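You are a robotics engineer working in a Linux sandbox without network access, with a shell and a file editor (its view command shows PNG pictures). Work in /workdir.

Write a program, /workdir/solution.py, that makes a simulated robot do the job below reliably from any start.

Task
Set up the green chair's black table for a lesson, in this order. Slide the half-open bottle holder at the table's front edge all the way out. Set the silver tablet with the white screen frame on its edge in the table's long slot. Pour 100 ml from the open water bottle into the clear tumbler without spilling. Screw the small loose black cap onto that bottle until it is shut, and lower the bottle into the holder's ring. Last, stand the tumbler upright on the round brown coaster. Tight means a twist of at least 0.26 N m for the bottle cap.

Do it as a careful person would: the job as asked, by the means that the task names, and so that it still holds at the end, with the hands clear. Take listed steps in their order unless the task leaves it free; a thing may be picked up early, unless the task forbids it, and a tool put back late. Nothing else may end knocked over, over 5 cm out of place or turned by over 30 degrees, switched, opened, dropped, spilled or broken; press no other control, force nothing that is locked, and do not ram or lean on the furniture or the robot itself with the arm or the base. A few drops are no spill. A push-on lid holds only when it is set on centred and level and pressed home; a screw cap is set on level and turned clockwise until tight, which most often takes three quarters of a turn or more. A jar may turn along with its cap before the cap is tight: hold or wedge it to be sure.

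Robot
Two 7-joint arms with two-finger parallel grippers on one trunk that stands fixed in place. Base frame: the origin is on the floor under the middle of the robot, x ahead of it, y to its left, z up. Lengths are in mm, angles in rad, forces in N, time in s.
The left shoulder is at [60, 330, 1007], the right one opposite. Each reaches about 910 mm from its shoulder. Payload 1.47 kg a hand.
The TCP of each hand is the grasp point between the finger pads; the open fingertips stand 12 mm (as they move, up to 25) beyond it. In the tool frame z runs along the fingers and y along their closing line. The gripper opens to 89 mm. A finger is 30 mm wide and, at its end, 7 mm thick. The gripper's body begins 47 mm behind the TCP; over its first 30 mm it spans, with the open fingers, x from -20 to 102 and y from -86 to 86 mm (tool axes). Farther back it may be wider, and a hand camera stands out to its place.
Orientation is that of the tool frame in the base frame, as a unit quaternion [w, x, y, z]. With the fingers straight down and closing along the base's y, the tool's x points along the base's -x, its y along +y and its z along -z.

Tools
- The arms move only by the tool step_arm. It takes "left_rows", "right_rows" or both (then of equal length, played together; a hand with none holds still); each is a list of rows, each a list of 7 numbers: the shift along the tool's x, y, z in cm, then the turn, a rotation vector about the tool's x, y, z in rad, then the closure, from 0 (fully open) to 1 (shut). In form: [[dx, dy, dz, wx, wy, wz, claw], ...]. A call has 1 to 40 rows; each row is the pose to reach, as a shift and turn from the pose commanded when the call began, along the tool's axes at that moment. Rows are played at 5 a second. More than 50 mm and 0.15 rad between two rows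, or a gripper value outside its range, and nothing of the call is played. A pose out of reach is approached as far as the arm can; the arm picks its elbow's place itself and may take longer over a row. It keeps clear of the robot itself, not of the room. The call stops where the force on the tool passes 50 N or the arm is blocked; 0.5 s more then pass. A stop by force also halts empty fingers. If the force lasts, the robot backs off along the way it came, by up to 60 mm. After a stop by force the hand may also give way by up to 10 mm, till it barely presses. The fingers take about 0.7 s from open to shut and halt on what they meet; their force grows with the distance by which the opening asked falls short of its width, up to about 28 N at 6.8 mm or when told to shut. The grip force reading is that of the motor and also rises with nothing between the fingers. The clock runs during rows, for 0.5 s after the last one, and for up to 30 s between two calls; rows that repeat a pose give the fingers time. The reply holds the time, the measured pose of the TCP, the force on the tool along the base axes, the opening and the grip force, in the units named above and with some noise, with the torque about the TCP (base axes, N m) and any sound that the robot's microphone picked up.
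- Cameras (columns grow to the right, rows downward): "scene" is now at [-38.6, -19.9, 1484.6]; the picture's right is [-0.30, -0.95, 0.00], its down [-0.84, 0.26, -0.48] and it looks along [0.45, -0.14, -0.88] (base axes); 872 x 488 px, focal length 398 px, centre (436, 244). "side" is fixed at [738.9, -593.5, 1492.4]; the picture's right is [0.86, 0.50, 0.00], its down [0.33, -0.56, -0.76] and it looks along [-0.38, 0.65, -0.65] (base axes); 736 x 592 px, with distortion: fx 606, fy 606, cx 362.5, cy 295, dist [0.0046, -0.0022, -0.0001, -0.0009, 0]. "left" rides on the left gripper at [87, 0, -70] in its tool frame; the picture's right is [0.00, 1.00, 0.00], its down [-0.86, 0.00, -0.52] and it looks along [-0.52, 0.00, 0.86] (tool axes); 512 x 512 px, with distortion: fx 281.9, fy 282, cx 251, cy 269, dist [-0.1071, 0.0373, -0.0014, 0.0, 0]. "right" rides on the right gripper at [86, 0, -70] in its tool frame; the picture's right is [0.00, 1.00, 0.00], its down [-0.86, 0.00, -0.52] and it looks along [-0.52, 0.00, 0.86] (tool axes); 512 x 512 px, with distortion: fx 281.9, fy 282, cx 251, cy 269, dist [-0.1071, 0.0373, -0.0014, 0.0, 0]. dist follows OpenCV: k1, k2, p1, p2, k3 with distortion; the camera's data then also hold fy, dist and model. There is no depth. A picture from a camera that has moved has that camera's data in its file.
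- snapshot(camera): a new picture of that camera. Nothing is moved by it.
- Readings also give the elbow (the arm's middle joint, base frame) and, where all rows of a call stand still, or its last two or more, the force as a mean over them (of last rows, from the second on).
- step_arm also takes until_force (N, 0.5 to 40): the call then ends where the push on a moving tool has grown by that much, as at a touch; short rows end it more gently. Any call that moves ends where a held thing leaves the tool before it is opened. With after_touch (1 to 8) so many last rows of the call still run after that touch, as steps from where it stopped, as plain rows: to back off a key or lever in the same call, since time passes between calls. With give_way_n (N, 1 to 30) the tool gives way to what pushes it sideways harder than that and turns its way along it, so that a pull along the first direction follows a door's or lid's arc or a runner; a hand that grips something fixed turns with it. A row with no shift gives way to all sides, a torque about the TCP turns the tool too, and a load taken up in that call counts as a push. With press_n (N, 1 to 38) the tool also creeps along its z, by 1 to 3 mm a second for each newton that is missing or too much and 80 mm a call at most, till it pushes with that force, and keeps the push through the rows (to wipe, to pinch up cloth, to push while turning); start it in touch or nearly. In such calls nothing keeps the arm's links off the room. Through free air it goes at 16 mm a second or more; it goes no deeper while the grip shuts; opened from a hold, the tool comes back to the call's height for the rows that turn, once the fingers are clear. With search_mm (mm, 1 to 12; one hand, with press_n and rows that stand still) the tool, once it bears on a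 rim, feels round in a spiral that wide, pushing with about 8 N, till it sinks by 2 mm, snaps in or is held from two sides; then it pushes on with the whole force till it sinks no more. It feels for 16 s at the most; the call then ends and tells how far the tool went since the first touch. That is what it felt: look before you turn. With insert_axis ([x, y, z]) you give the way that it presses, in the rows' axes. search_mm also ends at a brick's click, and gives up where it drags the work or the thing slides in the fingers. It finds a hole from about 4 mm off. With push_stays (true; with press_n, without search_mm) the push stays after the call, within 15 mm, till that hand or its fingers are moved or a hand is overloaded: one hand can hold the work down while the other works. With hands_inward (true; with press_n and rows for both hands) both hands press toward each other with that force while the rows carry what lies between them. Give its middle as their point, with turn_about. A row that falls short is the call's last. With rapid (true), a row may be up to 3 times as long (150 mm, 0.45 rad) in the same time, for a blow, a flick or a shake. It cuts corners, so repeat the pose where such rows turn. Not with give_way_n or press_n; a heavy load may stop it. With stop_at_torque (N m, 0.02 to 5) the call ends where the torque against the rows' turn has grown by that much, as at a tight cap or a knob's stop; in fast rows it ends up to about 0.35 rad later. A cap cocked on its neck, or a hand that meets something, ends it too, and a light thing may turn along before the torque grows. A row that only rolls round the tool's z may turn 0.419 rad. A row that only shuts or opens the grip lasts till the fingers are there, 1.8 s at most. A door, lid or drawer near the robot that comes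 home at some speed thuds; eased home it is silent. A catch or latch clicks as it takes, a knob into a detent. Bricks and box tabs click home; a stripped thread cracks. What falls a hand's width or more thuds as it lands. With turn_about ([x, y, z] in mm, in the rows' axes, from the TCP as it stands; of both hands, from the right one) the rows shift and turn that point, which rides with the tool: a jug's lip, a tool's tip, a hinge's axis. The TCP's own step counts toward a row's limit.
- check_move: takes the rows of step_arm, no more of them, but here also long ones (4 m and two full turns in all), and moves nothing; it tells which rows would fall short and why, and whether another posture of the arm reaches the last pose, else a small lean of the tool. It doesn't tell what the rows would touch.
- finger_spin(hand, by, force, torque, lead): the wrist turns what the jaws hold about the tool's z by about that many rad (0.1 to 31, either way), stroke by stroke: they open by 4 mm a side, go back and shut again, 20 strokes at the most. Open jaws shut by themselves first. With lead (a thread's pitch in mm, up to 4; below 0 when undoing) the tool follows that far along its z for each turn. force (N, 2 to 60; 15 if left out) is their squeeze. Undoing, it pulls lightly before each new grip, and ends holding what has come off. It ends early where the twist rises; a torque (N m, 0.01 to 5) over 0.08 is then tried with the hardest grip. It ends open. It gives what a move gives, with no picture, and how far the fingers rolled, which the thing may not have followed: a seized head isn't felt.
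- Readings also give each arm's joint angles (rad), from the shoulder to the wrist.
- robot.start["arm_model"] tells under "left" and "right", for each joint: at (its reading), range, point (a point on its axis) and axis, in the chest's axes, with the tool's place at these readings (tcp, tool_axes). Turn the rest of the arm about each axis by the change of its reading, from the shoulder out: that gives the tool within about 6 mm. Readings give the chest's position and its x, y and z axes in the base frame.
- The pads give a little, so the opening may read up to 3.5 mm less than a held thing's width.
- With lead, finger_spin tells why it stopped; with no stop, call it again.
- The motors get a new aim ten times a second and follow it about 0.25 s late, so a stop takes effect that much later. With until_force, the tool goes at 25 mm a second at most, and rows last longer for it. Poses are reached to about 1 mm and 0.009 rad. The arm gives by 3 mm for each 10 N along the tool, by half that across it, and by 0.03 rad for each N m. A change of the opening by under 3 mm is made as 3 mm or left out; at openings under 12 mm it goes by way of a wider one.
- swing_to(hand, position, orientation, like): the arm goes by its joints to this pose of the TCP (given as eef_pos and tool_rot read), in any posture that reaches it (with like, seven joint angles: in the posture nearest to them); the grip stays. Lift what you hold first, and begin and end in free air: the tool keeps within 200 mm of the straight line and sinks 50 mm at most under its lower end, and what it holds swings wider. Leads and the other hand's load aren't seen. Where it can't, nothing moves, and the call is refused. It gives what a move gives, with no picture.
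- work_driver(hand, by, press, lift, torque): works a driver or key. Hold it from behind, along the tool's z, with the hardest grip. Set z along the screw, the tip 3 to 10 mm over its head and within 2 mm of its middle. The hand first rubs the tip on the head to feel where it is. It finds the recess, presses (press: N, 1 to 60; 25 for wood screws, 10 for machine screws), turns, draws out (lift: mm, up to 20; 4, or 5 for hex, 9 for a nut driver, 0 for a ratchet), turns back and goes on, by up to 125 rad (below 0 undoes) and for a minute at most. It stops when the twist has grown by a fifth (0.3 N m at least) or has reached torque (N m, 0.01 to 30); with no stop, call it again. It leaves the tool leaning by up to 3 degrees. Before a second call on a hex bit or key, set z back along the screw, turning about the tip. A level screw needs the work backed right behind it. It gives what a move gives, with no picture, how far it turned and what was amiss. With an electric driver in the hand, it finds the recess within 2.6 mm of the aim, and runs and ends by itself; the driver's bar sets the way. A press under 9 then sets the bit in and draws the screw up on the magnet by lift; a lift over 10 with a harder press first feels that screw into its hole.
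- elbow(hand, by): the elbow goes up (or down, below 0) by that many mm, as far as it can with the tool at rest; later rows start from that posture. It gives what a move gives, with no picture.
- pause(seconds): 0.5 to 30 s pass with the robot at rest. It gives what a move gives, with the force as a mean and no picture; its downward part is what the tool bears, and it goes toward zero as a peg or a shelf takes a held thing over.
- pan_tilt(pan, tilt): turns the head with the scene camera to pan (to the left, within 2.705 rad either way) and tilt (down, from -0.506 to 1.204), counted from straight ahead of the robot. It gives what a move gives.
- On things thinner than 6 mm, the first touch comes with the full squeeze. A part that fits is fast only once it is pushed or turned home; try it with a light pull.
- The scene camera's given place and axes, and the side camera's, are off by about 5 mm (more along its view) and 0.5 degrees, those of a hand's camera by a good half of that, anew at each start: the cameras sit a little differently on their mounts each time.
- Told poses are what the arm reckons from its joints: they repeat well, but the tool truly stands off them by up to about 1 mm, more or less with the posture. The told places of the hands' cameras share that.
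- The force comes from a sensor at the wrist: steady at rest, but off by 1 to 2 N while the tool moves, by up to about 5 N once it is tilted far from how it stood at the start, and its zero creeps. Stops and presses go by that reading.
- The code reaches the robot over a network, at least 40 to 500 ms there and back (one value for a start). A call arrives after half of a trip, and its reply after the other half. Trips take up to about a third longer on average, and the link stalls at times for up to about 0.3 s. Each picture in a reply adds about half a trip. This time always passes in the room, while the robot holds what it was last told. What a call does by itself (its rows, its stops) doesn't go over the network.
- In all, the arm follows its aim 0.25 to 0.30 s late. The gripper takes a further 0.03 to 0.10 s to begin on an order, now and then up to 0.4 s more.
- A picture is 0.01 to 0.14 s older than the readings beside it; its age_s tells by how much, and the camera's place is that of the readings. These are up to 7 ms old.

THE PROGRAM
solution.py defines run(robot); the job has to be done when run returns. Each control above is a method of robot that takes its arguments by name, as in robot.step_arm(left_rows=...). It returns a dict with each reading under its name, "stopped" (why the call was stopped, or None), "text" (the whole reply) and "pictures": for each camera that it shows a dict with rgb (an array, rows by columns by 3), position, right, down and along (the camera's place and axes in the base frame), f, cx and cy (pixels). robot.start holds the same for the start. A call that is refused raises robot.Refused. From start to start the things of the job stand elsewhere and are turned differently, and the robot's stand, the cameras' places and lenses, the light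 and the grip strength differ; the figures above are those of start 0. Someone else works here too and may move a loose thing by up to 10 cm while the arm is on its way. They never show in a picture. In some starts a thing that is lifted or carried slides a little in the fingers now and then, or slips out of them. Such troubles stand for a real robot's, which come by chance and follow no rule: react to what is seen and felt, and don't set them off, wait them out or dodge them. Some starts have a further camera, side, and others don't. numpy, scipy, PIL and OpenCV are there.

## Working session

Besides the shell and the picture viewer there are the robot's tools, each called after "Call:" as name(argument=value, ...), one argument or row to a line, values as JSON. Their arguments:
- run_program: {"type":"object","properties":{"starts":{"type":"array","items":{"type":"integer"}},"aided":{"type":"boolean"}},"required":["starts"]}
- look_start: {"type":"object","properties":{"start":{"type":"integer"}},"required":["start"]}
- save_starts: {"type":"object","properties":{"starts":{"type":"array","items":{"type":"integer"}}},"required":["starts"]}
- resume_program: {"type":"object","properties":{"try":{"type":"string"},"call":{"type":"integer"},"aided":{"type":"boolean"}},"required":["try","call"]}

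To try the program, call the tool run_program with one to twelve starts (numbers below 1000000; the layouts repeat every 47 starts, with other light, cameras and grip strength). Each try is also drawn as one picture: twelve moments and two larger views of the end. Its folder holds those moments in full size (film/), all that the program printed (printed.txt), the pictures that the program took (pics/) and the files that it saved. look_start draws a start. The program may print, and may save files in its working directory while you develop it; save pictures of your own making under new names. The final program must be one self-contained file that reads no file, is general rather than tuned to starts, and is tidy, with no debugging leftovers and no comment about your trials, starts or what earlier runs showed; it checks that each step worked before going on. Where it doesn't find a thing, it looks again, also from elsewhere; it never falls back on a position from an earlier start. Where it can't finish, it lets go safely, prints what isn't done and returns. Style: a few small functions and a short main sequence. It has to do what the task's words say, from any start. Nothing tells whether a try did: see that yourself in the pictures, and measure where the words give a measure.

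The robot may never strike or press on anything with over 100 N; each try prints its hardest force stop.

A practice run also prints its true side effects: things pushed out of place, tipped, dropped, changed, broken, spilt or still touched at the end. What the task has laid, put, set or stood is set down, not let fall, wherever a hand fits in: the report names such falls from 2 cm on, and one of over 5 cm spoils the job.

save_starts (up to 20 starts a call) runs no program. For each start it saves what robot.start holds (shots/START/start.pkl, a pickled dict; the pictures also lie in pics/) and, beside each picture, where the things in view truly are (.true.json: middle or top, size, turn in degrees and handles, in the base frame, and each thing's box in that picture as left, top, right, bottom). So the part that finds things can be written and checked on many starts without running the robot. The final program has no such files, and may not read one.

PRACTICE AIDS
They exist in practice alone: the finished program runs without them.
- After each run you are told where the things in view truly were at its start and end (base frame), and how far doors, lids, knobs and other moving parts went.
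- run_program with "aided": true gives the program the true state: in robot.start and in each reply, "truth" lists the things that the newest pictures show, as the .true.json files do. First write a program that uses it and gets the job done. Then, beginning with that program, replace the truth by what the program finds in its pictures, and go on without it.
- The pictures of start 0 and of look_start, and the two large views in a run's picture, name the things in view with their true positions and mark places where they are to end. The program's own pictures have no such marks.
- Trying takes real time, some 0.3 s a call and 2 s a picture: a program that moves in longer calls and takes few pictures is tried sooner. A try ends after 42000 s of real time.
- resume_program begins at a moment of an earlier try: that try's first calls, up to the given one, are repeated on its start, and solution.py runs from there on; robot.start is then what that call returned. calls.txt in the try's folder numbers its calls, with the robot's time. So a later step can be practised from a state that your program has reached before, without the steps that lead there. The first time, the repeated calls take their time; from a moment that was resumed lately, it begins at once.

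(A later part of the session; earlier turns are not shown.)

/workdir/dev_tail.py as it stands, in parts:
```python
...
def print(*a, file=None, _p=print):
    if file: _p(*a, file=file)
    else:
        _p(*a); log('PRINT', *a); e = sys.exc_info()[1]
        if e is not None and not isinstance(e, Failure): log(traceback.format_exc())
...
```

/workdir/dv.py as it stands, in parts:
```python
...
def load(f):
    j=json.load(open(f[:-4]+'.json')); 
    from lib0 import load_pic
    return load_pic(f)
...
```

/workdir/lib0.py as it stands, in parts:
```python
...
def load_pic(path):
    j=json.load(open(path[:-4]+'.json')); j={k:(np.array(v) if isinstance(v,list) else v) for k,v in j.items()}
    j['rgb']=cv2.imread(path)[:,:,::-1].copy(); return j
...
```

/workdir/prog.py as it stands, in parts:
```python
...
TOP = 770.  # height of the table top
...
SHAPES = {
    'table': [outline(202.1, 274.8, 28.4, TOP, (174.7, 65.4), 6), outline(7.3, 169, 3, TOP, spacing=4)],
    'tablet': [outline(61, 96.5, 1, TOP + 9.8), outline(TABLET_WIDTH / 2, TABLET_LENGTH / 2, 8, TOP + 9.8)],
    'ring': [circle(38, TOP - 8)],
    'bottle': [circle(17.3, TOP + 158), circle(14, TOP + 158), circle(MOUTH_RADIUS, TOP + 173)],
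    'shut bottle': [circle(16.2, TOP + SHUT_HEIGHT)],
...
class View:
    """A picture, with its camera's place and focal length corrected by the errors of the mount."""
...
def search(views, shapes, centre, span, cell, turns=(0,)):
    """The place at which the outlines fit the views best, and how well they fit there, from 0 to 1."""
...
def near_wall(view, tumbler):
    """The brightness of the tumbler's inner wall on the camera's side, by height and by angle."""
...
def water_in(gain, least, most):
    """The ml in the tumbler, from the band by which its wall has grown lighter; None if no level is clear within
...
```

Call:
run_program(
  starts=[329,330,331,332,333,334,335,336,337,338],
)

```text
start 329: the program ran to its end; ended at 532 s after 302 calls; force stops 0; side effects: none; picture: runs/041_start329/film.png
truly, at the start (base frame, mm): green chair bottle holder middle [301.0, 164.0, 759.0], slid to 60.0 (shut 0.0, open 102.0); tablet middle [452.0, -170.0, 775.0], turned -180.0 degrees; green chair tablet slot top [315.0, -85.0, 757.0], turned -89.0 degrees; water bottle middle [489.0, 46.0, 857.0], turned -97.0 degrees; tumbler middle [605.0, 143.0, 816.0], turned 125.0 degrees; green chair bottle holder ring top [276.0, 163.0, 710.0], turned -89.0 degrees; coaster middle [653.0, -83.0, 773.0], turned -95.0 degrees; green chair table middle [498.0, -21.0, 761.0], turned to -0.0 degrees (shut 0.0, open 268.0); bottle cap middle [470.0, 150.0, 777.0], turned -90.0 degrees
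truly, at the end (base frame, mm): green chair bottle holder middle [259.0, 163.0, 759.0], slid to 102.0 (shut 0.0, open 102.0); tablet middle [319.0, -129.0, 826.0], turned -10.0 degrees; green chair tablet slot top [315.0, -85.0, 757.0], turned -89.0 degrees; water bottle middle [236.0, 164.0, 797.0], turned 36.0 degrees; tumbler middle [652.0, -80.0, 822.0], turned 125.0 degrees; green chair bottle holder ring top [235.0, 162.0, 710.0], turned -89.0 degrees; coaster middle [654.0, -83.0, 773.0], turned -95.0 degrees; bottle cap middle [236.0, 164.0, 880.0], turned 93.0 degrees
truly, parts that move: green chair bottle holder slides from 0 (shut) to 102 (open) mm: 60 at the start, 60 to 102 on the way, 102 at the end; green chair table turns from 0 (shut) to 268 (open) degrees: -0 at the start, -0 to -0 on the way, -0 at the end; green chair table bracket turns from 0 (shut) to -100 (open) degrees: 0 at the start, 0 to 0.1 on the way, 0.1 at the end; green chair holder stirrup turns from -90 (shut) to 0 (open) degrees: -37.1 at the start, -37.1 to 0 on the way, -0 at the end; silver tablet power button slides from 0 (shut) to 0 (open) mm: -0 at the start, -0 to -0 on the way, -0 at the end; green chair swing arm turns from 0 (shut) to -75 (open) degrees: -0 at the start, -0 to -0 on the way, -0 at the end
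The tumbler holds about 125 ml.
The table is set up.

start 330: the program ran to its end; ended at 551 s after 313 calls; force stops 0; side effects: none; picture: runs/041_start330/film.png
truly, at the start (base frame, mm): green chair bottle holder middle [301.0, 114.0, 759.0], slid to 60.0 (shut 0.0, open 102.0); tablet middle [450.0, -220.0, 775.0], turned -179.0 degrees; green chair tablet slot top [314.0, -135.0, 757.0], turned -89.0 degrees; water bottle middle [479.0, 15.0, 857.0], turned -162.0 degrees; tumbler middle [649.0, -63.0, 816.0], turned 117.0 degrees; green chair bottle holder ring top [276.0, 114.0, 710.0], turned -89.0 degrees; coaster middle [639.0, -280.0, 773.0], turned 80.0 degrees; bottle cap middle [470.0, 100.0, 777.0], turned -90.0 degrees; green chair holder stirrup middle [294.0, 114.0, 724.0], turned to -37.1 degrees (shut -90.0, open 0.0); green chair table middle [498.0, -71.0, 761.0], turned to -0.0 degrees (shut 0.0, open 268.0)
truly, at the end (base frame, mm): green chair bottle holder middle [259.0, 111.0, 759.0], slid to 101.8 (shut 0.0, open 102.0); tablet middle [321.0, -180.0, 826.0], turned -8.0 degrees; green chair tablet slot top [316.0, -137.0, 757.0], turned -88.0 degrees; water bottle middle [236.0, 113.0, 797.0], turned -32.0 degrees; tumbler middle [640.0, -277.0, 822.0], turned 117.0 degrees; coaster middle [642.0, -281.0, 773.0], turned 80.0 degrees; bottle cap middle [236.0, 113.0, 880.0], turned -179.0 degrees
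truly, parts that move: green chair bottle holder slides from 0 (shut) to 102 (open) mm: 60 at the start, 60 to 102 on the way, 101.8 at the end; green chair holder stirrup turns from -90 (shut) to 0 (open) degrees: -37.1 at the start, -37.1 to 0 on the way, -0.1 at the end; green chair table turns from 0 (shut) to 268 (open) degrees: -0 at the start, -0 to -0 on the way, -0 at the end; green chair table bracket turns from 0 (shut) to -100 (open) degrees: 0 at the start, 0 to 0.3 on the way, 0.3 at the end; silver tablet power button slides from 0 (shut) to 0 (open) mm: -0 at the start, -0 to -0 on the way, -0 at the end; green chair swing arm turns from 0 (shut) to -75 (open) degrees: 0 at the start, 0 to 0 on the way, 0 at the end
The tumbler holds about 99 ml.
The table is set up.

start 331: the program ran to its end; ended at 538 s after 302 calls; force stops 0; side effects: none; picture: runs/041_start331/film.png
truly, at the start (base frame, mm): green chair bottle holder middle [401.0, 114.0, 759.0], slid to 60.0 (shut 0.0, open 102.0); tablet middle [552.0, -220.0, 775.0], turned -180.0 degrees; green chair tablet slot top [415.0, -135.0, 757.0], turned -89.0 degrees; water bottle middle [595.0, 2.0, 857.0], turned -113.0 degrees; tumbler middle [705.0, 45.0, 816.0], turned -12.0 degrees; green chair bottle holder ring top [376.0, 113.0, 710.0], turned -89.0 degrees; coaster middle [704.0, -219.0, 773.0], turned 13.0 degrees
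truly, at the end (base frame, mm): green chair bottle holder middle [359.0, 112.0, 759.0], slid to 102.0 (shut 0.0, open 102.0); tablet middle [418.0, -180.0, 826.0], turned -9.0 degrees; green chair tablet slot top [415.0, -136.0, 757.0], turned -88.0 degrees; water bottle middle [334.0, 111.0, 797.0], turned 1.0 degrees; tumbler middle [704.0, -218.0, 822.0], turned -12.0 degrees; green chair bottle holder ring top [334.0, 111.0, 710.0], turned -88.0 degrees; coaster middle [705.0, -219.0, 773.0], turned 13.0 degrees; bottle cap middle [334.0, 111.0, 880.0], turned 102.0 degrees
truly, parts that move: green chair bottle holder slides from 0 (shut) to 102 (open) mm: 60 at the start, 60 to 102 on the way, 102 at the end; green chair table turns from 0 (shut) to 268 (open) degrees: -0 at the start, -0 to -0 on the way, -0 at the end; green chair holder stirrup turns from -90 (shut) to 0 (open) degrees: -37.1 at the start, -37.1 to 0 on the way, -0 at the end; green chair table bracket turns from 0 (shut) to -100 (open) degrees: 0 at the start, 0 to 0.1 on the way, 0 at the end; silver tablet power button slides from 0 (shut) to 0 (open) mm: -0 at the start, -0 to -0 on the way, -0 at the end
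The tumbler holds about 101 ml.
The table is set up.

start 332: the program ran to its end; ended at 581 s after 305 calls; force stops 0; side effects: none; picture: runs/041_start332/film.png
truly, at the start (base frame, mm): green chair bottle holder middle [351.0, 164.0, 759.0], slid to 60.0 (shut 0.0, open 102.0); tablet middle [502.0, -170.0, 775.0], turned -180.0 degrees; green chair tablet slot top [365.0, -85.0, 757.0], turned -89.0 degrees; water bottle middle [550.0, 67.0, 857.0], turned 34.0 degrees; tumbler middle [671.0, 205.0, 816.0], turned -54.0 degrees; green chair bottle holder ring top [326.0, 163.0, 710.0], turned -89.0 degrees; coaster middle [684.0, -145.0, 773.0], turned 155.0 degrees; bottle cap middle [520.0, 150.0, 777.0], turned -90.0 degrees; green chair holder stirrup middle [344.0, 164.0, 724.0], turned to -37.1 degrees (shut -90.0, open 0.0); green chair table middle [548.0, -21.0, 761.0], turned to -0.0 degrees (shut 0.0, open 268.0)
truly, at the end (base frame, mm): green chair bottle holder middle [309.0, 162.0, 759.0], slid to 102.0 (shut 0.0, open 102.0); tablet middle [370.0, -130.0, 826.0], turned -9.0 degrees; green chair tablet slot top [365.0, -86.0, 757.0], turned -88.0 degrees; water bottle middle [284.0, 163.0, 797.0], turned 168.0 degrees; tumbler middle [683.0, -142.0, 822.0], turned -55.0 degrees; green chair bottle holder ring top [284.0, 161.0, 710.0], turned -88.0 degrees; coaster middle [685.0, -146.0, 773.0], turned 155.0 degrees; bottle cap middle [284.0, 163.0, 880.0], turned -147.0 degrees
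truly, parts that move: green chair bottle holder slides from 0 (shut) to 102 (open) mm: 60 at the start, 60 to 102 on the way, 102 at the end; green chair holder stirrup turns from -90 (shut) to 0 (open) degrees: -37.1 at the start, -37.1 to 0 on the way, -0 at the end; green chair table turns from 0 (shut) to 268 (open) degrees: -0 at the start, -0 to -0 on the way, -0 at the end; green chair table bracket turns from 0 (shut) to -100 (open) degrees: 0 at the start, 0 to 0.1 on the way, 0.1 at the end; silver tablet power button slides from 0 (shut) to 0 (open) mm: -0 at the start, -0 to -0 on the way, -0 at the end; green chair swing arm turns from 0 (shut) to -75 (open) degrees: 0.1 at the start, 0 to 0.1 on the way, 0.1 at the end
The tumbler holds about 104 ml.
The table is set up.

start 333: the program ran to its end; ended at 553 s after 298 calls; force stops 0; side effects: none; picture: runs/041_start333/film.png
truly, at the start (base frame, mm): green chair bottle holder middle [351.0, 114.0, 759.0], slid to 60.0 (shut 0.0, open 102.0); tablet middle [502.0, -220.0, 775.0], turned -180.0 degrees; green chair tablet slot top [365.0, -135.0, 757.0], turned -89.0 degrees; water bottle middle [555.0, 22.0, 857.0], turned 135.0 degrees; tumbler middle [689.0, -19.0, 816.0], turned 104.0 degrees; green chair bottle holder ring top [326.0, 113.0, 710.0], turned -89.0 degrees; coaster middle [666.0, -254.0, 773.0], turned -125.0 degrees; bottle cap middle [520.0, 100.0, 777.0], turned -90.0 degrees; green chair holder stirrup middle [344.0, 114.0, 724.0], turned to -37.1 degrees (shut -90.0, open 0.0); green chair table middle [548.0, -71.0, 761.0], turned to -0.0 degrees (shut 0.0, open 268.0)
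truly, at the end (base frame, mm): green chair bottle holder middle [309.0, 111.0, 759.0], slid to 102.0 (shut 0.0, open 102.0); tablet middle [369.0, -181.0, 826.0], turned -8.0 degrees; green chair tablet slot top [366.0, -136.0, 757.0], turned -88.0 degrees; water bottle middle [282.0, 109.0, 797.0], turned -86.0 degrees; tumbler middle [667.0, -250.0, 822.0], turned 104.0 degrees; coaster middle [668.0, -255.0, 773.0], turned -124.0 degrees; bottle cap middle [283.0, 109.0, 880.0], turned -179.0 degrees
truly, parts that move: green chair bottle holder slides from 0 (shut) to 102 (open) mm: 60 at the start, 60 to 102 on the way, 102 at the end; green chair holder stirrup turns from -90 (shut) to 0 (open) degrees: -37.1 at the start, -37.1 to 0 on the way, -0 at the end; green chair table turns from 0 (shut) to 268 (open) degrees: -0 at the start, -0 to -0 on the way, -0 at the end; silver tablet power button slides from 0 (shut) to 0 (open) mm: -0 at the start, -0 to -0 on the way, -0 at the end; green chair swing arm turns from 0 (shut) to -75 (open) degrees: 0 at the start, 0 to 0 on the way, 0 at the end; green chair table bracket turns from 0 (shut) to -100 (open) degrees: 0.2 at the start, 0.2 to 0.2 on the way, 0.2 at the end
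The tumbler holds about 98 ml.
The table is set up.

start 334: the program ran to its end; ended at 553 s after 313 calls; force stops 0; side effects: none; picture: runs/041_start334/film.png
truly, at the start (base frame, mm): green chair bottle holder middle [351.0, 114.0, 759.0], slid to 60.0 (shut 0.0, open 102.0); tablet middle [500.0, -220.0, 776.0], turned -179.0 degrees; green chair tablet slot top [365.0, -135.0, 757.0], turned -89.0 degrees; water bottle middle [534.0, -22.0, 857.0], turned 162.0 degrees; tumbler middle [645.0, -28.0, 816.0], turned 58.0 degrees; green chair bottle holder ring top [326.0, 113.0, 710.0], turned -89.0 degrees; coaster middle [613.0, -237.0, 773.0], turned -140.0 degrees; bottle cap middle [520.0, 100.0, 777.0], turned -90.0 degrees; green chair holder stirrup middle [344.0, 114.0, 724.0], turned to -37.1 degrees (shut -90.0, open 0.0); green chair table middle [548.0, -71.0, 761.0], turned to -0.0 degrees (shut 0.0, open 268.0)
truly, at the end (base frame, mm): green chair bottle holder middle [309.0, 113.0, 759.0], slid to 102.0 (shut 0.0, open 102.0); tablet middle [364.0, -181.0, 826.0], turned -8.0 degrees; green chair tablet slot top [365.0, -135.0, 757.0], turned -89.0 degrees; water bottle middle [283.0, 114.0, 797.0], turned -76.0 degrees; tumbler middle [609.0, -264.0, 822.0], turned 56.0 degrees; green chair bottle holder ring top [285.0, 112.0, 710.0], turned -89.0 degrees; coaster middle [616.0, -268.0, 773.0], turned -124.0 degrees; bottle cap middle [283.0, 114.0, 880.0], turned -178.0 degrees
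truly, parts that move: green chair bottle holder slides from 0 (shut) to 102 (open) mm: 60 at the start, 60 to 102 on the way, 102 at the end; green chair holder stirrup turns from -90 (shut) to 0 (open) degrees: -37.1 at the start, -37.1 to 0 on the way, -0 at the end; green chair table turns from 0 (shut) to 268 (open) degrees: -0 at the start, -0 to -0 on the way, -0 at the end; green chair table bracket turns from 0 (shut) to -100 (open) degrees: 0 at the start, 0 to 0.1 on the way, 0.1 at the end; silver tablet power button slides from 0 (shut) to 0 (open) mm: -0 at the start, -0 to -0 on the way, -0 at the end; green chair swing arm turns from 0 (shut) to -75 (open) degrees: 0 at the start, 0 to 0 on the way, 0 at the end
The tumbler holds about 99 ml.
The table is set up.

start 335: the program ran to its end; ended at 521 s after 296 calls; force stops 0; side effects: none; picture: runs/041_start335/film.png
truly, at the start (base frame, mm): green chair bottle holder middle [401.0, 164.0, 759.0], slid to 60.0 (shut 0.0, open 102.0); tablet middle [550.0, -170.0, 775.0], turned -179.0 degrees; green chair tablet slot top [414.0, -85.0, 757.0], turned -89.0 degrees; water bottle middle [607.0, 37.0, 857.0], turned 177.0 degrees; tumbler middle [743.0, 47.0, 816.0], turned -153.0 degrees; green chair bottle holder ring top [376.0, 164.0, 710.0], turned -89.0 degrees; coaster middle [670.0, -183.0, 773.0], turned -77.0 degrees; green chair holder stirrup middle [394.0, 164.0, 724.0], turned to -37.1 degrees (shut -90.0, open 0.0); bottle cap middle [570.0, 150.0, 777.0], turned -90.0 degrees
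truly, at the end (base frame, mm): green chair bottle holder middle [359.0, 163.0, 759.0], slid to 102.0 (shut 0.0, open 102.0); tablet middle [418.0, -129.0, 826.0], turned -9.0 degrees; green chair tablet slot top [415.0, -85.0, 757.0], turned -89.0 degrees; water bottle middle [333.0, 163.0, 797.0], turned -60.0 degrees; tumbler middle [670.0, -176.0, 822.0], turned -153.0 degrees; green chair bottle holder ring top [335.0, 162.0, 710.0], turned -89.0 degrees; coaster middle [671.0, -184.0, 773.0], turned -76.0 degrees; bottle cap middle [332.0, 163.0, 880.0], turned 178.0 degrees
truly, parts that move: green chair bottle holder slides from 0 (shut) to 102 (open) mm: 60 at the start, 60 to 102 on the way, 102 at the end; green chair holder stirrup turns from -90 (shut) to 0 (open) degrees: -37.1 at the start, -37.1 to 0 on the way, -0 at the end; green chair table turns from 0 (shut) to 268 (open) degrees: -0 at the start, -0 to -0 on the way, -0 at the end; green chair table bracket turns from 0 (shut) to -100 (open) degrees: 0 at the start, 0 to 0 on the way, 0 at the end; silver tablet power button slides from 0 (shut) to 0 (open) mm: -0 at the start, -0 to -0 on the way, -0 at the end; silver tablet volume down button slides from 0 (shut) to 0 (open) mm: -0 at the start, -0 to -0 on the way, -0 at the end; silver tablet volume up button slides from 0 (shut) to 0 (open) mm: -0 at the start, -0 to -0 on the way, -0 at the end
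The tumbler holds about 97 ml.
The table is set up.

start 336: the program ran to its end; ended at 576 s after 295 calls; force stops 0; side effects: none; picture: runs/041_start336/film.png
truly, at the start (base frame, mm): green chair bottle holder middle [351.0, 164.0, 759.0], slid to 60.0 (shut 0.0, open 102.0); tablet middle [502.0, -170.0, 775.0], turned -180.0 degrees; green chair tablet slot top [365.0, -85.0, 757.0], turned -89.0 degrees; water bottle middle [545.0, 42.0, 857.0], turned 1.0 degrees; tumbler middle [632.0, 166.0, 816.0], turned 111.0 degrees; green chair bottle holder ring top [326.0, 164.0, 710.0], turned -89.0 degrees; coaster middle [641.0, -202.0, 773.0], turned 127.0 degrees; bottle cap middle [520.0, 150.0, 777.0], turned -90.0 degrees; green chair holder stirrup middle [344.0, 164.0, 724.0], turned to -37.1 degrees (shut -90.0, open 0.0); green chair table middle [548.0, -21.0, 761.0], turned to -0.0 degrees (shut 0.0, open 268.0)
truly, at the end (base frame, mm): green chair bottle holder middle [309.0, 163.0, 759.0], slid to 102.0 (shut 0.0, open 102.0); tablet middle [368.0, -130.0, 826.0], turned -8.0 degrees; green chair tablet slot top [365.0, -85.0, 757.0], turned -89.0 degrees; water bottle middle [286.0, 161.0, 797.0], turned 105.0 degrees; tumbler middle [640.0, -197.0, 822.0], turned 111.0 degrees; coaster middle [642.0, -202.0, 773.0], turned 127.0 degrees; bottle cap middle [286.0, 161.0, 880.0], turned -18.0 degrees
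truly, parts that move: green chair bottle holder slides from 0 (shut) to 102 (open) mm: 60 at the start, 60 to 102 on the way, 102 at the end; green chair holder stirrup turns from -90 (shut) to 0 (open) degrees: -37.1 at the start, -37.1 to 0 on the way, -0 at the end; green chair table turns from 0 (shut) to 268 (open) degrees: -0 at the start, -0 to -0 on the way, -0 at the end; green chair table bracket turns from 0 (shut) to -100 (open) degrees: 0 at the start, 0 to 0.1 on the way, 0.1 at the end; silver tablet power button slides from 0 (shut) to 0 (open) mm: -0 at the start, -0 to -0 on the way, -0 at the end; silver tablet volume down button slides from 0 (shut) to 0 (open) mm: -0 at the start, -0 to -0 on the way, -0 at the end; green chair swing arm turns from 0 (shut) to -75 (open) degrees: -0 at the start, -0 to -0 on the way, -0 at the end
The tumbler holds about 102 ml.
The table is set up.

start 337: the program ran to its end; ended at 805 s after 391 calls; force stops 0; side effects: none; picture: runs/041_start337/film.png
truly, at the start (base frame, mm): green chair bottle holder middle [351.0, 114.0, 759.0], slid to 60.0 (shut 0.0, open 102.0); tablet middle [502.0, -220.0, 775.0], turned -180.0 degrees; green chair tablet slot top [364.0, -135.0, 757.0], turned -89.0 degrees; water bottle middle [559.0, -10.0, 857.0], turned -1.0 degrees; tumbler middle [435.0, 75.0, 816.0], turned -71.0 degrees; green chair bottle holder ring top [326.0, 113.0, 710.0], turned -89.0 degrees; coaster middle [639.0, -235.0, 773.0], turned 13.0 degrees; bottle cap middle [520.0, 100.0, 777.0], turned -90.0 degrees; green chair holder stirrup middle [344.0, 114.0, 724.0], turned to -37.1 degrees (shut -90.0, open 0.0); green chair table middle [548.0, -71.0, 761.0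], turned to -0.0 degrees (shut 0.0, open 268.0)
truly, at the end (base frame, mm): green chair bottle holder middle [310.0, 111.0, 759.0], slid to 101.8 (shut 0.0, open 102.0); tablet middle [369.0, -180.0, 826.0], turned -9.0 degrees; green chair tablet slot top [366.0, -136.0, 757.0], turned -88.0 degrees; water bottle middle [288.0, 112.0, 797.0], turned 127.0 degrees; tumbler middle [639.0, -231.0, 822.0], turned -70.0 degrees; coaster middle [642.0, -236.0, 773.0], turned 13.0 degrees; bottle cap middle [287.0, 112.0, 880.0], turned -119.0 degrees
truly, parts that move: green chair bottle holder slides from 0 (shut) to 102 (open) mm: 60 at the start, 60 to 102 on the way, 101.8 at the end; green chair holder stirrup turns from -90 (shut) to 0 (open) degrees: -37.1 at the start, -37.1 to 0 on the way, -0.2 at the end; green chair table turns from 0 (shut) to 268 (open) degrees: -0 at the start, -0 to -0 on the way, -0 at the end; green chair table bracket turns from 0 (shut) to -100 (open) degrees: 0 at the start, 0 to 0.3 on the way, 0.3 at the end; silver tablet power button slides from 0 (shut) to 0 (open) mm: -0 at the start, -0 to -0 on the way, -0 at the end; silver tablet volume down button slides from 0 (shut) to 0 (open) mm: -0 at the start, -0 to -0 on the way, -0 at the end; green chair swing arm turns from 0 (shut) to -75 (open) degrees: -0 at the start, -0 to -0 on the way, -0 at the end
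Could not pour the water: the right arm fell short.
Could not pour the water: the right arm fell short.
Could not pour the water: the right arm fell short.
The tumbler holds about 106 ml.
The table is set up.

start 338: the program ran to its end; ended at 535 s after 299 calls; force stops 0; side effects: none; picture: runs/041_start338/film.png
truly, at the start (base frame, mm): green chair bottle holder middle [401.0, 164.0, 759.0], slid to 60.0 (shut 0.0, open 102.0); tablet middle [552.0, -170.0, 775.0], turned -180.0 degrees; green chair tablet slot top [415.0, -85.0, 757.0], turned -89.0 degrees; water bottle middle [608.0, 66.0, 857.0], turned -78.0 degrees; tumbler middle [736.0, 51.0, 816.0], turned -131.0 degrees; green chair bottle holder ring top [376.0, 163.0, 710.0], turned -89.0 degrees; coaster middle [735.0, -242.0, 773.0], turned 0.0 degrees; green chair holder stirrup middle [394.0, 164.0, 724.0], turned to -37.1 degrees (shut -90.0, open 0.0); bottle cap middle [570.0, 150.0, 777.0], turned -90.0 degrees
truly, at the end (base frame, mm): green chair bottle holder middle [359.0, 163.0, 759.0], slid to 102.0 (shut 0.0, open 102.0); tablet middle [416.0, -131.0, 826.0], turned -8.0 degrees; green chair tablet slot top [415.0, -85.0, 757.0], turned -89.0 degrees; water bottle middle [333.0, 163.0, 797.0], turned 69.0 degrees; tumbler middle [734.0, -236.0, 822.0], turned -130.0 degrees; green chair bottle holder ring top [334.0, 162.0, 710.0], turned -89.0 degrees; coaster middle [736.0, -243.0, 773.0], turned 1.0 degrees; bottle cap middle [333.0, 163.0, 880.0], turned -171.0 degrees
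truly, parts that move: green chair bottle holder slides from 0 (shut) to 102 (open) mm: 60 at the start, 60 to 102 on the way, 102 at the end; green chair holder stirrup turns from -90 (shut) to 0 (open) degrees: -37.1 at the start, -37.1 to 0 on the way, -0 at the end; green chair table turns from 0 (shut) to 268 (open) degrees: -0 at the start, -0 to -0 on the way, -0 at the end; green chair table bracket turns from 0 (shut) to -100 (open) degrees: 0 at the start, 0 to 0.1 on the way, 0.1 at the end; silver tablet power button slides from 0 (shut) to 0 (open) mm: -0 at the start, -0 to -0 on the way, -0 at the end; green chair swing arm turns from 0 (shut) to -75 (open) degrees: 0 at the start, 0 to 0 on the way, 0 at the end
The tumbler holds about 99 ml.
The table is set up.
```

```bash
cd /workdir && ls runs/041_start329 && ls runs/041_start329/pics | grep png | tr '\n' ' ' | cut -c1-1800; echo; sed -n '125,185p' runs/041_start329/calls.txt | cut -c1-150
```

```text
calls.txt
film
film.png
pics
printed.txt
solution.py
000_left.png 000_right.png 000_scene.png 000_side.png 001_scene.png 002_left.png 003_right.png 007_right.png 009_right.png 011_right.png 015_left.png 018_left.png 020_left.png 022_left.png 023_scene.png 030_right.png 031_scene.png 040_right.png 041_scene.png 047_right.png 048_scene.png 058_right.png 059_scene.png 061_right.png 062_scene.png 064_right.png 065_scene.png 077_right.png 078_scene.png 084_left.png 085_scene.png 088_left.png 089_scene.png 091_left.png 092_scene.png 094_left.png 095_scene.png 101_left.png 102_scene.png 112_left.png 113_scene.png 115_left.png 116_scene.png 118_left.png 119_scene.png 122_left.png 124_left.png 127_left.png 135_left.png 136_scene.png 148_left.png 151_left.png 155_left.png 157_left.png 159_left.png 162_left.png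 164_left.png 166_left.png 168_left.png 170_left.png 172_left.png 174_left.png 176_left.png 179_left.png 181_left.png 183_left.png 185_left.png 188_left.png 190_left.png 192_left.png 195_left.png 197_left.png 199_left.png 201_left.png 203_left.png 206_left.png 208_left.png 210_left.png 216_left.png 218_left.png 220_left.png 222_left.png 235_left.png 236_scene.png 239_left.png 243_left.png 247_left.png 248_scene.png 251_left.png 253_left.png 255_left.png 294_left.png 295_scene.png 303_left.png 304_scene.png 306_left.png 307_scene.png 310_right.png 312_right.png 314_right.png 326_left.png 327_scene.png 335_left.png 336_scene.png 

125 186.8 s step_arm
126 189.6 s swing_to
127 191.8 s step_arm
128 191.9 s snapshot
129 193.8 s step_arm
130 193.9 s snapshot
131 195.8 s step_arm
132 196.9 s step_arm
133 200.3 s step_arm
134 200.4 s snapshot
135 201.7 s step_arm
136 201.8 s snapshot
137 203.1 s step_arm
138 203.2 s snapshot
139 204.5 s step_arm
140 204.6 s snapshot
141 205.9 s step_arm
142 206.0 s snapshot
143 207.3 s step_arm
144 207.4 s snapshot
145 208.7 s step_arm
146 208.8 s snapshot
147 210.1 s step_arm
148 210.2 s snapshot
149 211.6 s step_arm
150 211.7 s snapshot
151 212.9 s step_arm
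152 213.1 s snapshot
153 214.4 s step_arm
154 214.5 s snapshot
155 215.8 s step_arm
156 215.9 s snapshot
157 217.2 s step_arm
158 217.3 s snapshot
159 218.6 s step_arm
160 218.7 s snapshot
161 225.6 s step_arm
162 225.7 s snapshot
163 227.3 s pause
164 227.4 s snapshot
165 234.3 s step_arm
166 234.4 s snapshot
167 236.1 s pause
168 236.2 s snapshot
169 243.1 s step_arm
170 243.2 s snapshot
171 244.9 s pause
172 245.0 s snapshot
173 251.9 s step_arm
174 252.0 s snapshot
175 253.7 s pause
176 253.8 s snapshot
177 255.4 s pause
178 255.5 s snapshot
179 257.2 s pause
180 257.3 s snapshot
181 259.0 s pause
182 259.1 s snapshot
183 260.7 s pause
184 260.8 s snapshot
185 262.5 s pause
```

```bash
cd /workdir; cat dv.py; cat sheet.py
```

```text
# dev helper: R=Run('027_start0'); R.view(call) -> prog.View ; R.truth(call); R.file(call)
import pickle,glob,json,cv2,numpy as np,sys
import prog
np.set_printoptions(suppress=True,linewidth=200,precision=1)
def load(f):
    j=json.load(open(f[:-4]+'.json')); 
    from lib0 import load_pic
    return load_pic(f)
class Run:
    def __init__(s,name):
        s.d=glob.glob(f'/workdir/runs/{name}*')[0]; p=pickle.load(open(s.d+'/pics.pkl','rb')); s.mounts=p['mounts']
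        fs=[f for f in sorted(glob.glob(s.d+'/pics/*.png')) if not f.split('/')[-1].startswith('000')]
        fs=fs[len(fs)-len(p['pics']):]
        s.p={n:(f,c,T) for (n,c,T),f in zip(p['pics'],fs)}
    def file(s,n): return s.p[n][0]
    def truth(s,n): return s.p[n][2]
    def view(s,n): f,c,T=s.p[n]; return prog.View(c,load(f),s.mounts[c])
if __name__=='__main__':   # python dv.py RUN cols cell gamma call...
    import subprocess; R=Run(sys.argv[1]); subprocess.run(['python','/workdir/sheet.py',*sys.argv[2:5],*[R.file(int(n)) for n in sys.argv[5:]]])
import sys,cv2,numpy as np
# sheet.py cols cell gamma files... -> v/a.png
cols,cell,g=int(sys.argv[1]),int(sys.argv[2]),float(sys.argv[3]); ims=[]; H=max(round(cell*x.shape[0]/max(x.shape[:2])) for x in map(cv2.imread,sys.argv[4:]))+1
for f in sys.argv[4:]:
    i=cv2.imread(f); s=cell/max(i.shape[:2]); i=cv2.resize(i,None,fx=s,fy=s,interpolation=cv2.INTER_AREA if s<1 else cv2.INTER_CUBIC)
    i=(255*(i/255.)**g).astype(np.uint8); c=np.zeros((H,cell,3),np.uint8); c[:i.shape[0],:i.shape[1]]=i[:H,:cell]
    cv2.putText(c,f.split('/')[-1][:-4],(4,14),0,.5,(0,255,255),1); ims.append(c)
while len(ims)%cols: ims.append(ims[0]*0)
cv2.imwrite('/workdir/v/a.png',np.vstack([np.hstack(ims[i:i+cols]) for i in range(0,len(ims),cols)]))
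```

```bash
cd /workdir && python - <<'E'
import cv2,numpy as np
ns=[155,176,179,183,185,188,190,192,195,197,199,201,203,206,208,210]
ims=[]
for n in ns:
    i=cv2.imread(f'runs/041_start329/pics/{n:03d}_left.png')[120:400,130:380]
    i=(255*(i/255.)**.7).astype(np.uint8); i=cv2.resize(i,None,fx=1.3,fy=1.3,interpolation=cv2.INTER_CUBIC); cv2.putText(i,str(n),(4,14),0,.5,(0,255,255),1); ims.append(i)
cv2.imwrite('v/a.png',np.vstack([np.hstack(ims[i:i+4]) for i in range(0,16,4)]))
E
sed -n '185,200p' runs/041_start329/calls.txt | tr '\n' ';'; cat runs/041_start329/pics/185_left.json | cut -c1-700
```

```text
185 262.5 s pause;186 266.5 s step_arm;187 269.2 s step_arm;188 271.7 s swing_to;189 271.8 s snapshot;190 274.7 s swing_to;191 274.8 s snapshot;192 277.1 s swing_to;193 277.2 s snapshot;194 279.4 s swing_to;195 279.5 s snapshot;196 283.4 s swing_to;197 284.6 s step_arm;198 288.4 s step_arm;199 291.4 s step_arm;200 292.3 s step_arm;{"position": [573.1, 316.3, 942.8], "right": [-0.9796, -0.2009, 0.0016], "down": [-0.128, 0.6177, -0.776], "along": [0.1549, -0.7603, -0.6308], "f": 281.9, "cx": 251.0, "cy": 269.0, "fy": 282.0, "dist": [-0.1071, 0.0373, -0.0014, 0.0, 0], "model": "radial", "age_s": 0.041}
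```

View /workdir/v/a.png

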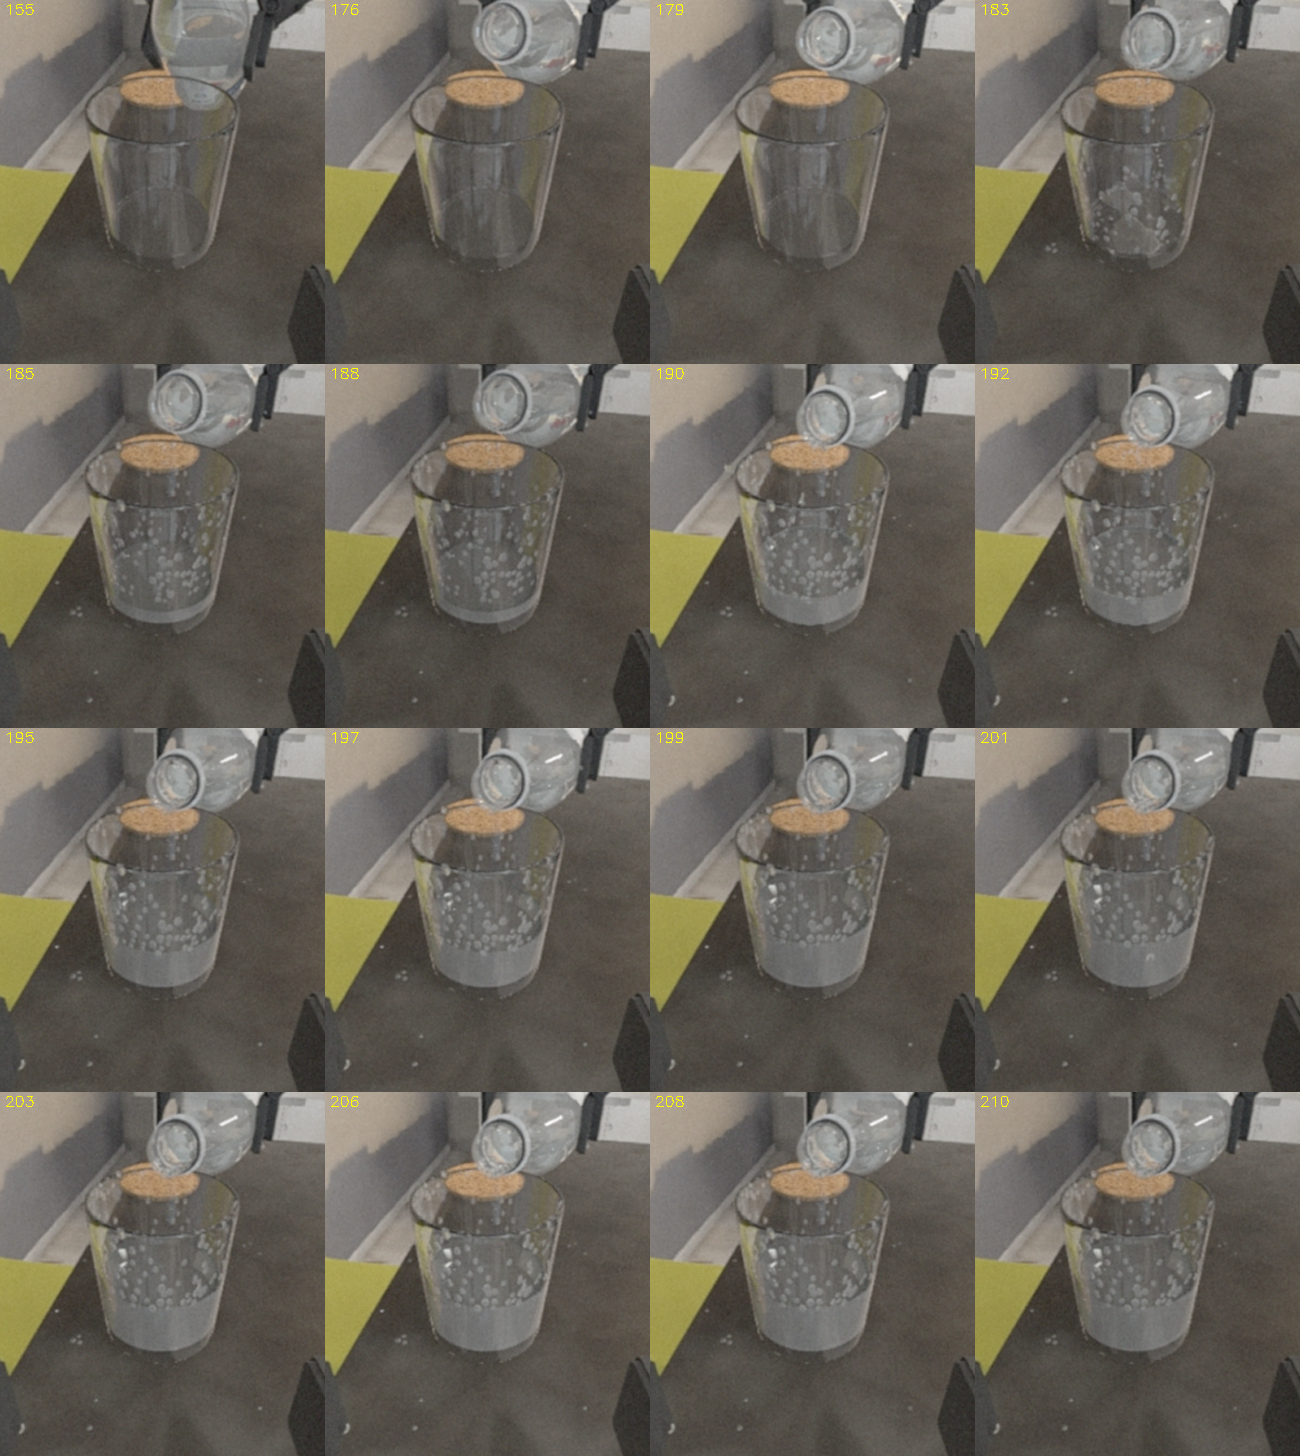

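```bash
cd /workdir && cat > wl.py <<'E'
# offline water readings of a final-build run: pour_views(dir) -> (views, tumbler)
import glob,sys,json,numpy as np,prog,cv2
from prog import *
from lib0 import load_pic
np.set_printoptions(suppress=True,precision=1,linewidth=200)
def pour_views(d):
    fs=sorted(glob.glob(d+'/pics/*_left.png')); P=[np.array(json.load(open(f[:-4]+'.json'))['position']) for f in fs]
    groups=[]; g=[0]
    for i in range(1,len(fs)):
        if np.linalg.norm(P[i]-P[g[0]])<2: g.append(i)
        else: groups.append(g); g=[i]
    groups.append(g); g=max(groups,key=len)
    V=[View('left',load_pic(fs[i]),np.zeros(8)) for i in g]
    for v,i in zip(V,g): v.name=fs[i].split('/')[-1][:3]
    c=V[0].position+V[0].axes[:,2]*(V[0].position[2]-TOP-30)/-V[0].axes[2,2]*0
    h=V[0].axes[:,2]*[1,1,0]; h/=np.linalg.norm(h); t,s=search(V[:2],SHAPES['tumbler'],V[0].position+176*h,25,1)
    return V,t,s
if __name__=='__main__':
    V,t,s=pour_views(glob.glob(f'runs/{sys.argv[1]}*')[0]); print(t,s,len(V)); dry=near_wall(V[1],t)
    for v in V[2:]:
        gain=near_wall(v,t)-dry; w=water_in(gain,0,300)
        if w!=0:
            st=np.median(gain[8:]-gain[:-8],1); print(v.name,w and round(w,1),np.round(st[40:240:4]).astype(int).tolist().__repr__().replace(', ',' '))
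E
python wl.py 041_start329
```

```text
[605.3 147.9   0. ] 0.5552946105599403 27
183 None [0 0 0 0 0 0 0 0 0 0 1 1 1 2 4 3 2 0 0 0 -1 -1 -1 0 1 1 1 1 1 1 0 -2 -1 -1 0 0 0 0 1 1 0 0 -1 0 0 0 1 -1 -1 -1]
185 34.4 [0 0 0 1 0 1 2 6 12 17 13 6 0 -2 -2 -2 -2 -2 -4 -8 -10 -6 -1 1 2 1 0 1 2 3 2 1 1 0 0 -1 -1 -1 1 2 1 0 0 -1 0 1 0 0 0 1]
188 35.2 [0 0 1 0 1 1 2 5 12 17 12 6 -1 -3 -3 -2 -1 -2 -5 -9 -11 -5 0 2 2 1 0 1 2 3 2 2 0 -2 -2 -1 0 -1 0 0 1 0 -1 -2 0 1 1 1 1 0]
190 78.5 [0 0 0 0 1 3 10 18 21 14 3 -2 -3 -3 -2 -1 0 0 0 0 0 0 1 1 1 0 0 1 1 1 0 -5 -10 -7 -5 -1 0 0 2 1 1 -1 -2 -2 0 2 1 3 4 3]
192 78.5 [-1 1 1 1 2 3 10 17 20 13 3 -3 -3 -2 -2 -1 -1 0 0 0 0 0 0 0 0 0 0 0 0 2 -1 -6 -9 -7 -3 -1 0 0 1 0 0 -1 -2 -2 0 2 2 3 2 3]
195 101.4 [0 0 1 0 0 1 2 5 12 18 15 8 1 -2 -2 -2 -1 0 0 0 0 0 0 0 1 1 0 -1 -1 0 0 1 1 1 0 0 -1 -1 -3 -6 -6 -3 -3 -3 0 0 1 5 5 3]
197 102.3 [0 1 1 1 1 0 1 6 13 18 14 8 0 -2 -3 -1 0 0 1 0 0 0 0 0 0 0 -1 -1 -1 0 -1 0 1 1 0 0 0 -1 -4 -6 -6 -3 -2 -2 0 1 1 5 5 4]
199 121.0 [0 0 0 0 0 1 2 6 12 17 13 7 -1 -3 -2 -1 0 0 0 0 0 0 0 0 1 1 0 -1 -1 0 0 0 0 0 0 0 0 -1 0 0 0 0 0 0 -3 -7 -5 2 3 2]
201 121.0 [0 1 1 1 1 1 1 5 11 16 14 9 2 -2 -2 -2 -1 0 0 0 0 0 0 1 0 0 0 -1 0 0 0 1 1 0 -1 -1 0 0 0 0 -1 1 2 0 -3 -7 -6 0 3 1]
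203 121.0 [0 1 1 0 0 0 2 6 13 18 15 8 0 -3 -2 -1 -1 -1 0 0 0 0 1 1 1 0 0 -1 0 0 0 0 -1 0 0 0 0 0 -1 0 1 1 0 0 -4 -7 -6 1 4 2]
206 120.9 [0 1 1 0 0 0 2 6 13 18 14 7 0 -2 -2 -2 -1 0 0 0 1 0 0 0 0 0 0 -1 -1 0 0 1 1 0 0 0 -1 0 0 0 0 1 1 1 -4 -9 -7 0 3 2]
208 121.0 [0 0 1 0 0 1 1 5 12 17 15 9 1 -3 -3 -2 -1 0 0 0 1 0 0 1 0 0 0 0 0 0 0 0 0 0 -1 0 -1 0 0 0 0 0 1 0 -3 -7 -7 0 3 2]
210 121.0 [1 0 0 0 1 1 2 5 11 17 13 8 0 -3 -3 -2 -1 0 0 0 0 0 0 0 1 0 -1 -1 0 0 1 0 -1 -1 -1 0 0 -1 -1 0 0 1 2 -1 -4 -8 -6 1 3 2]
```

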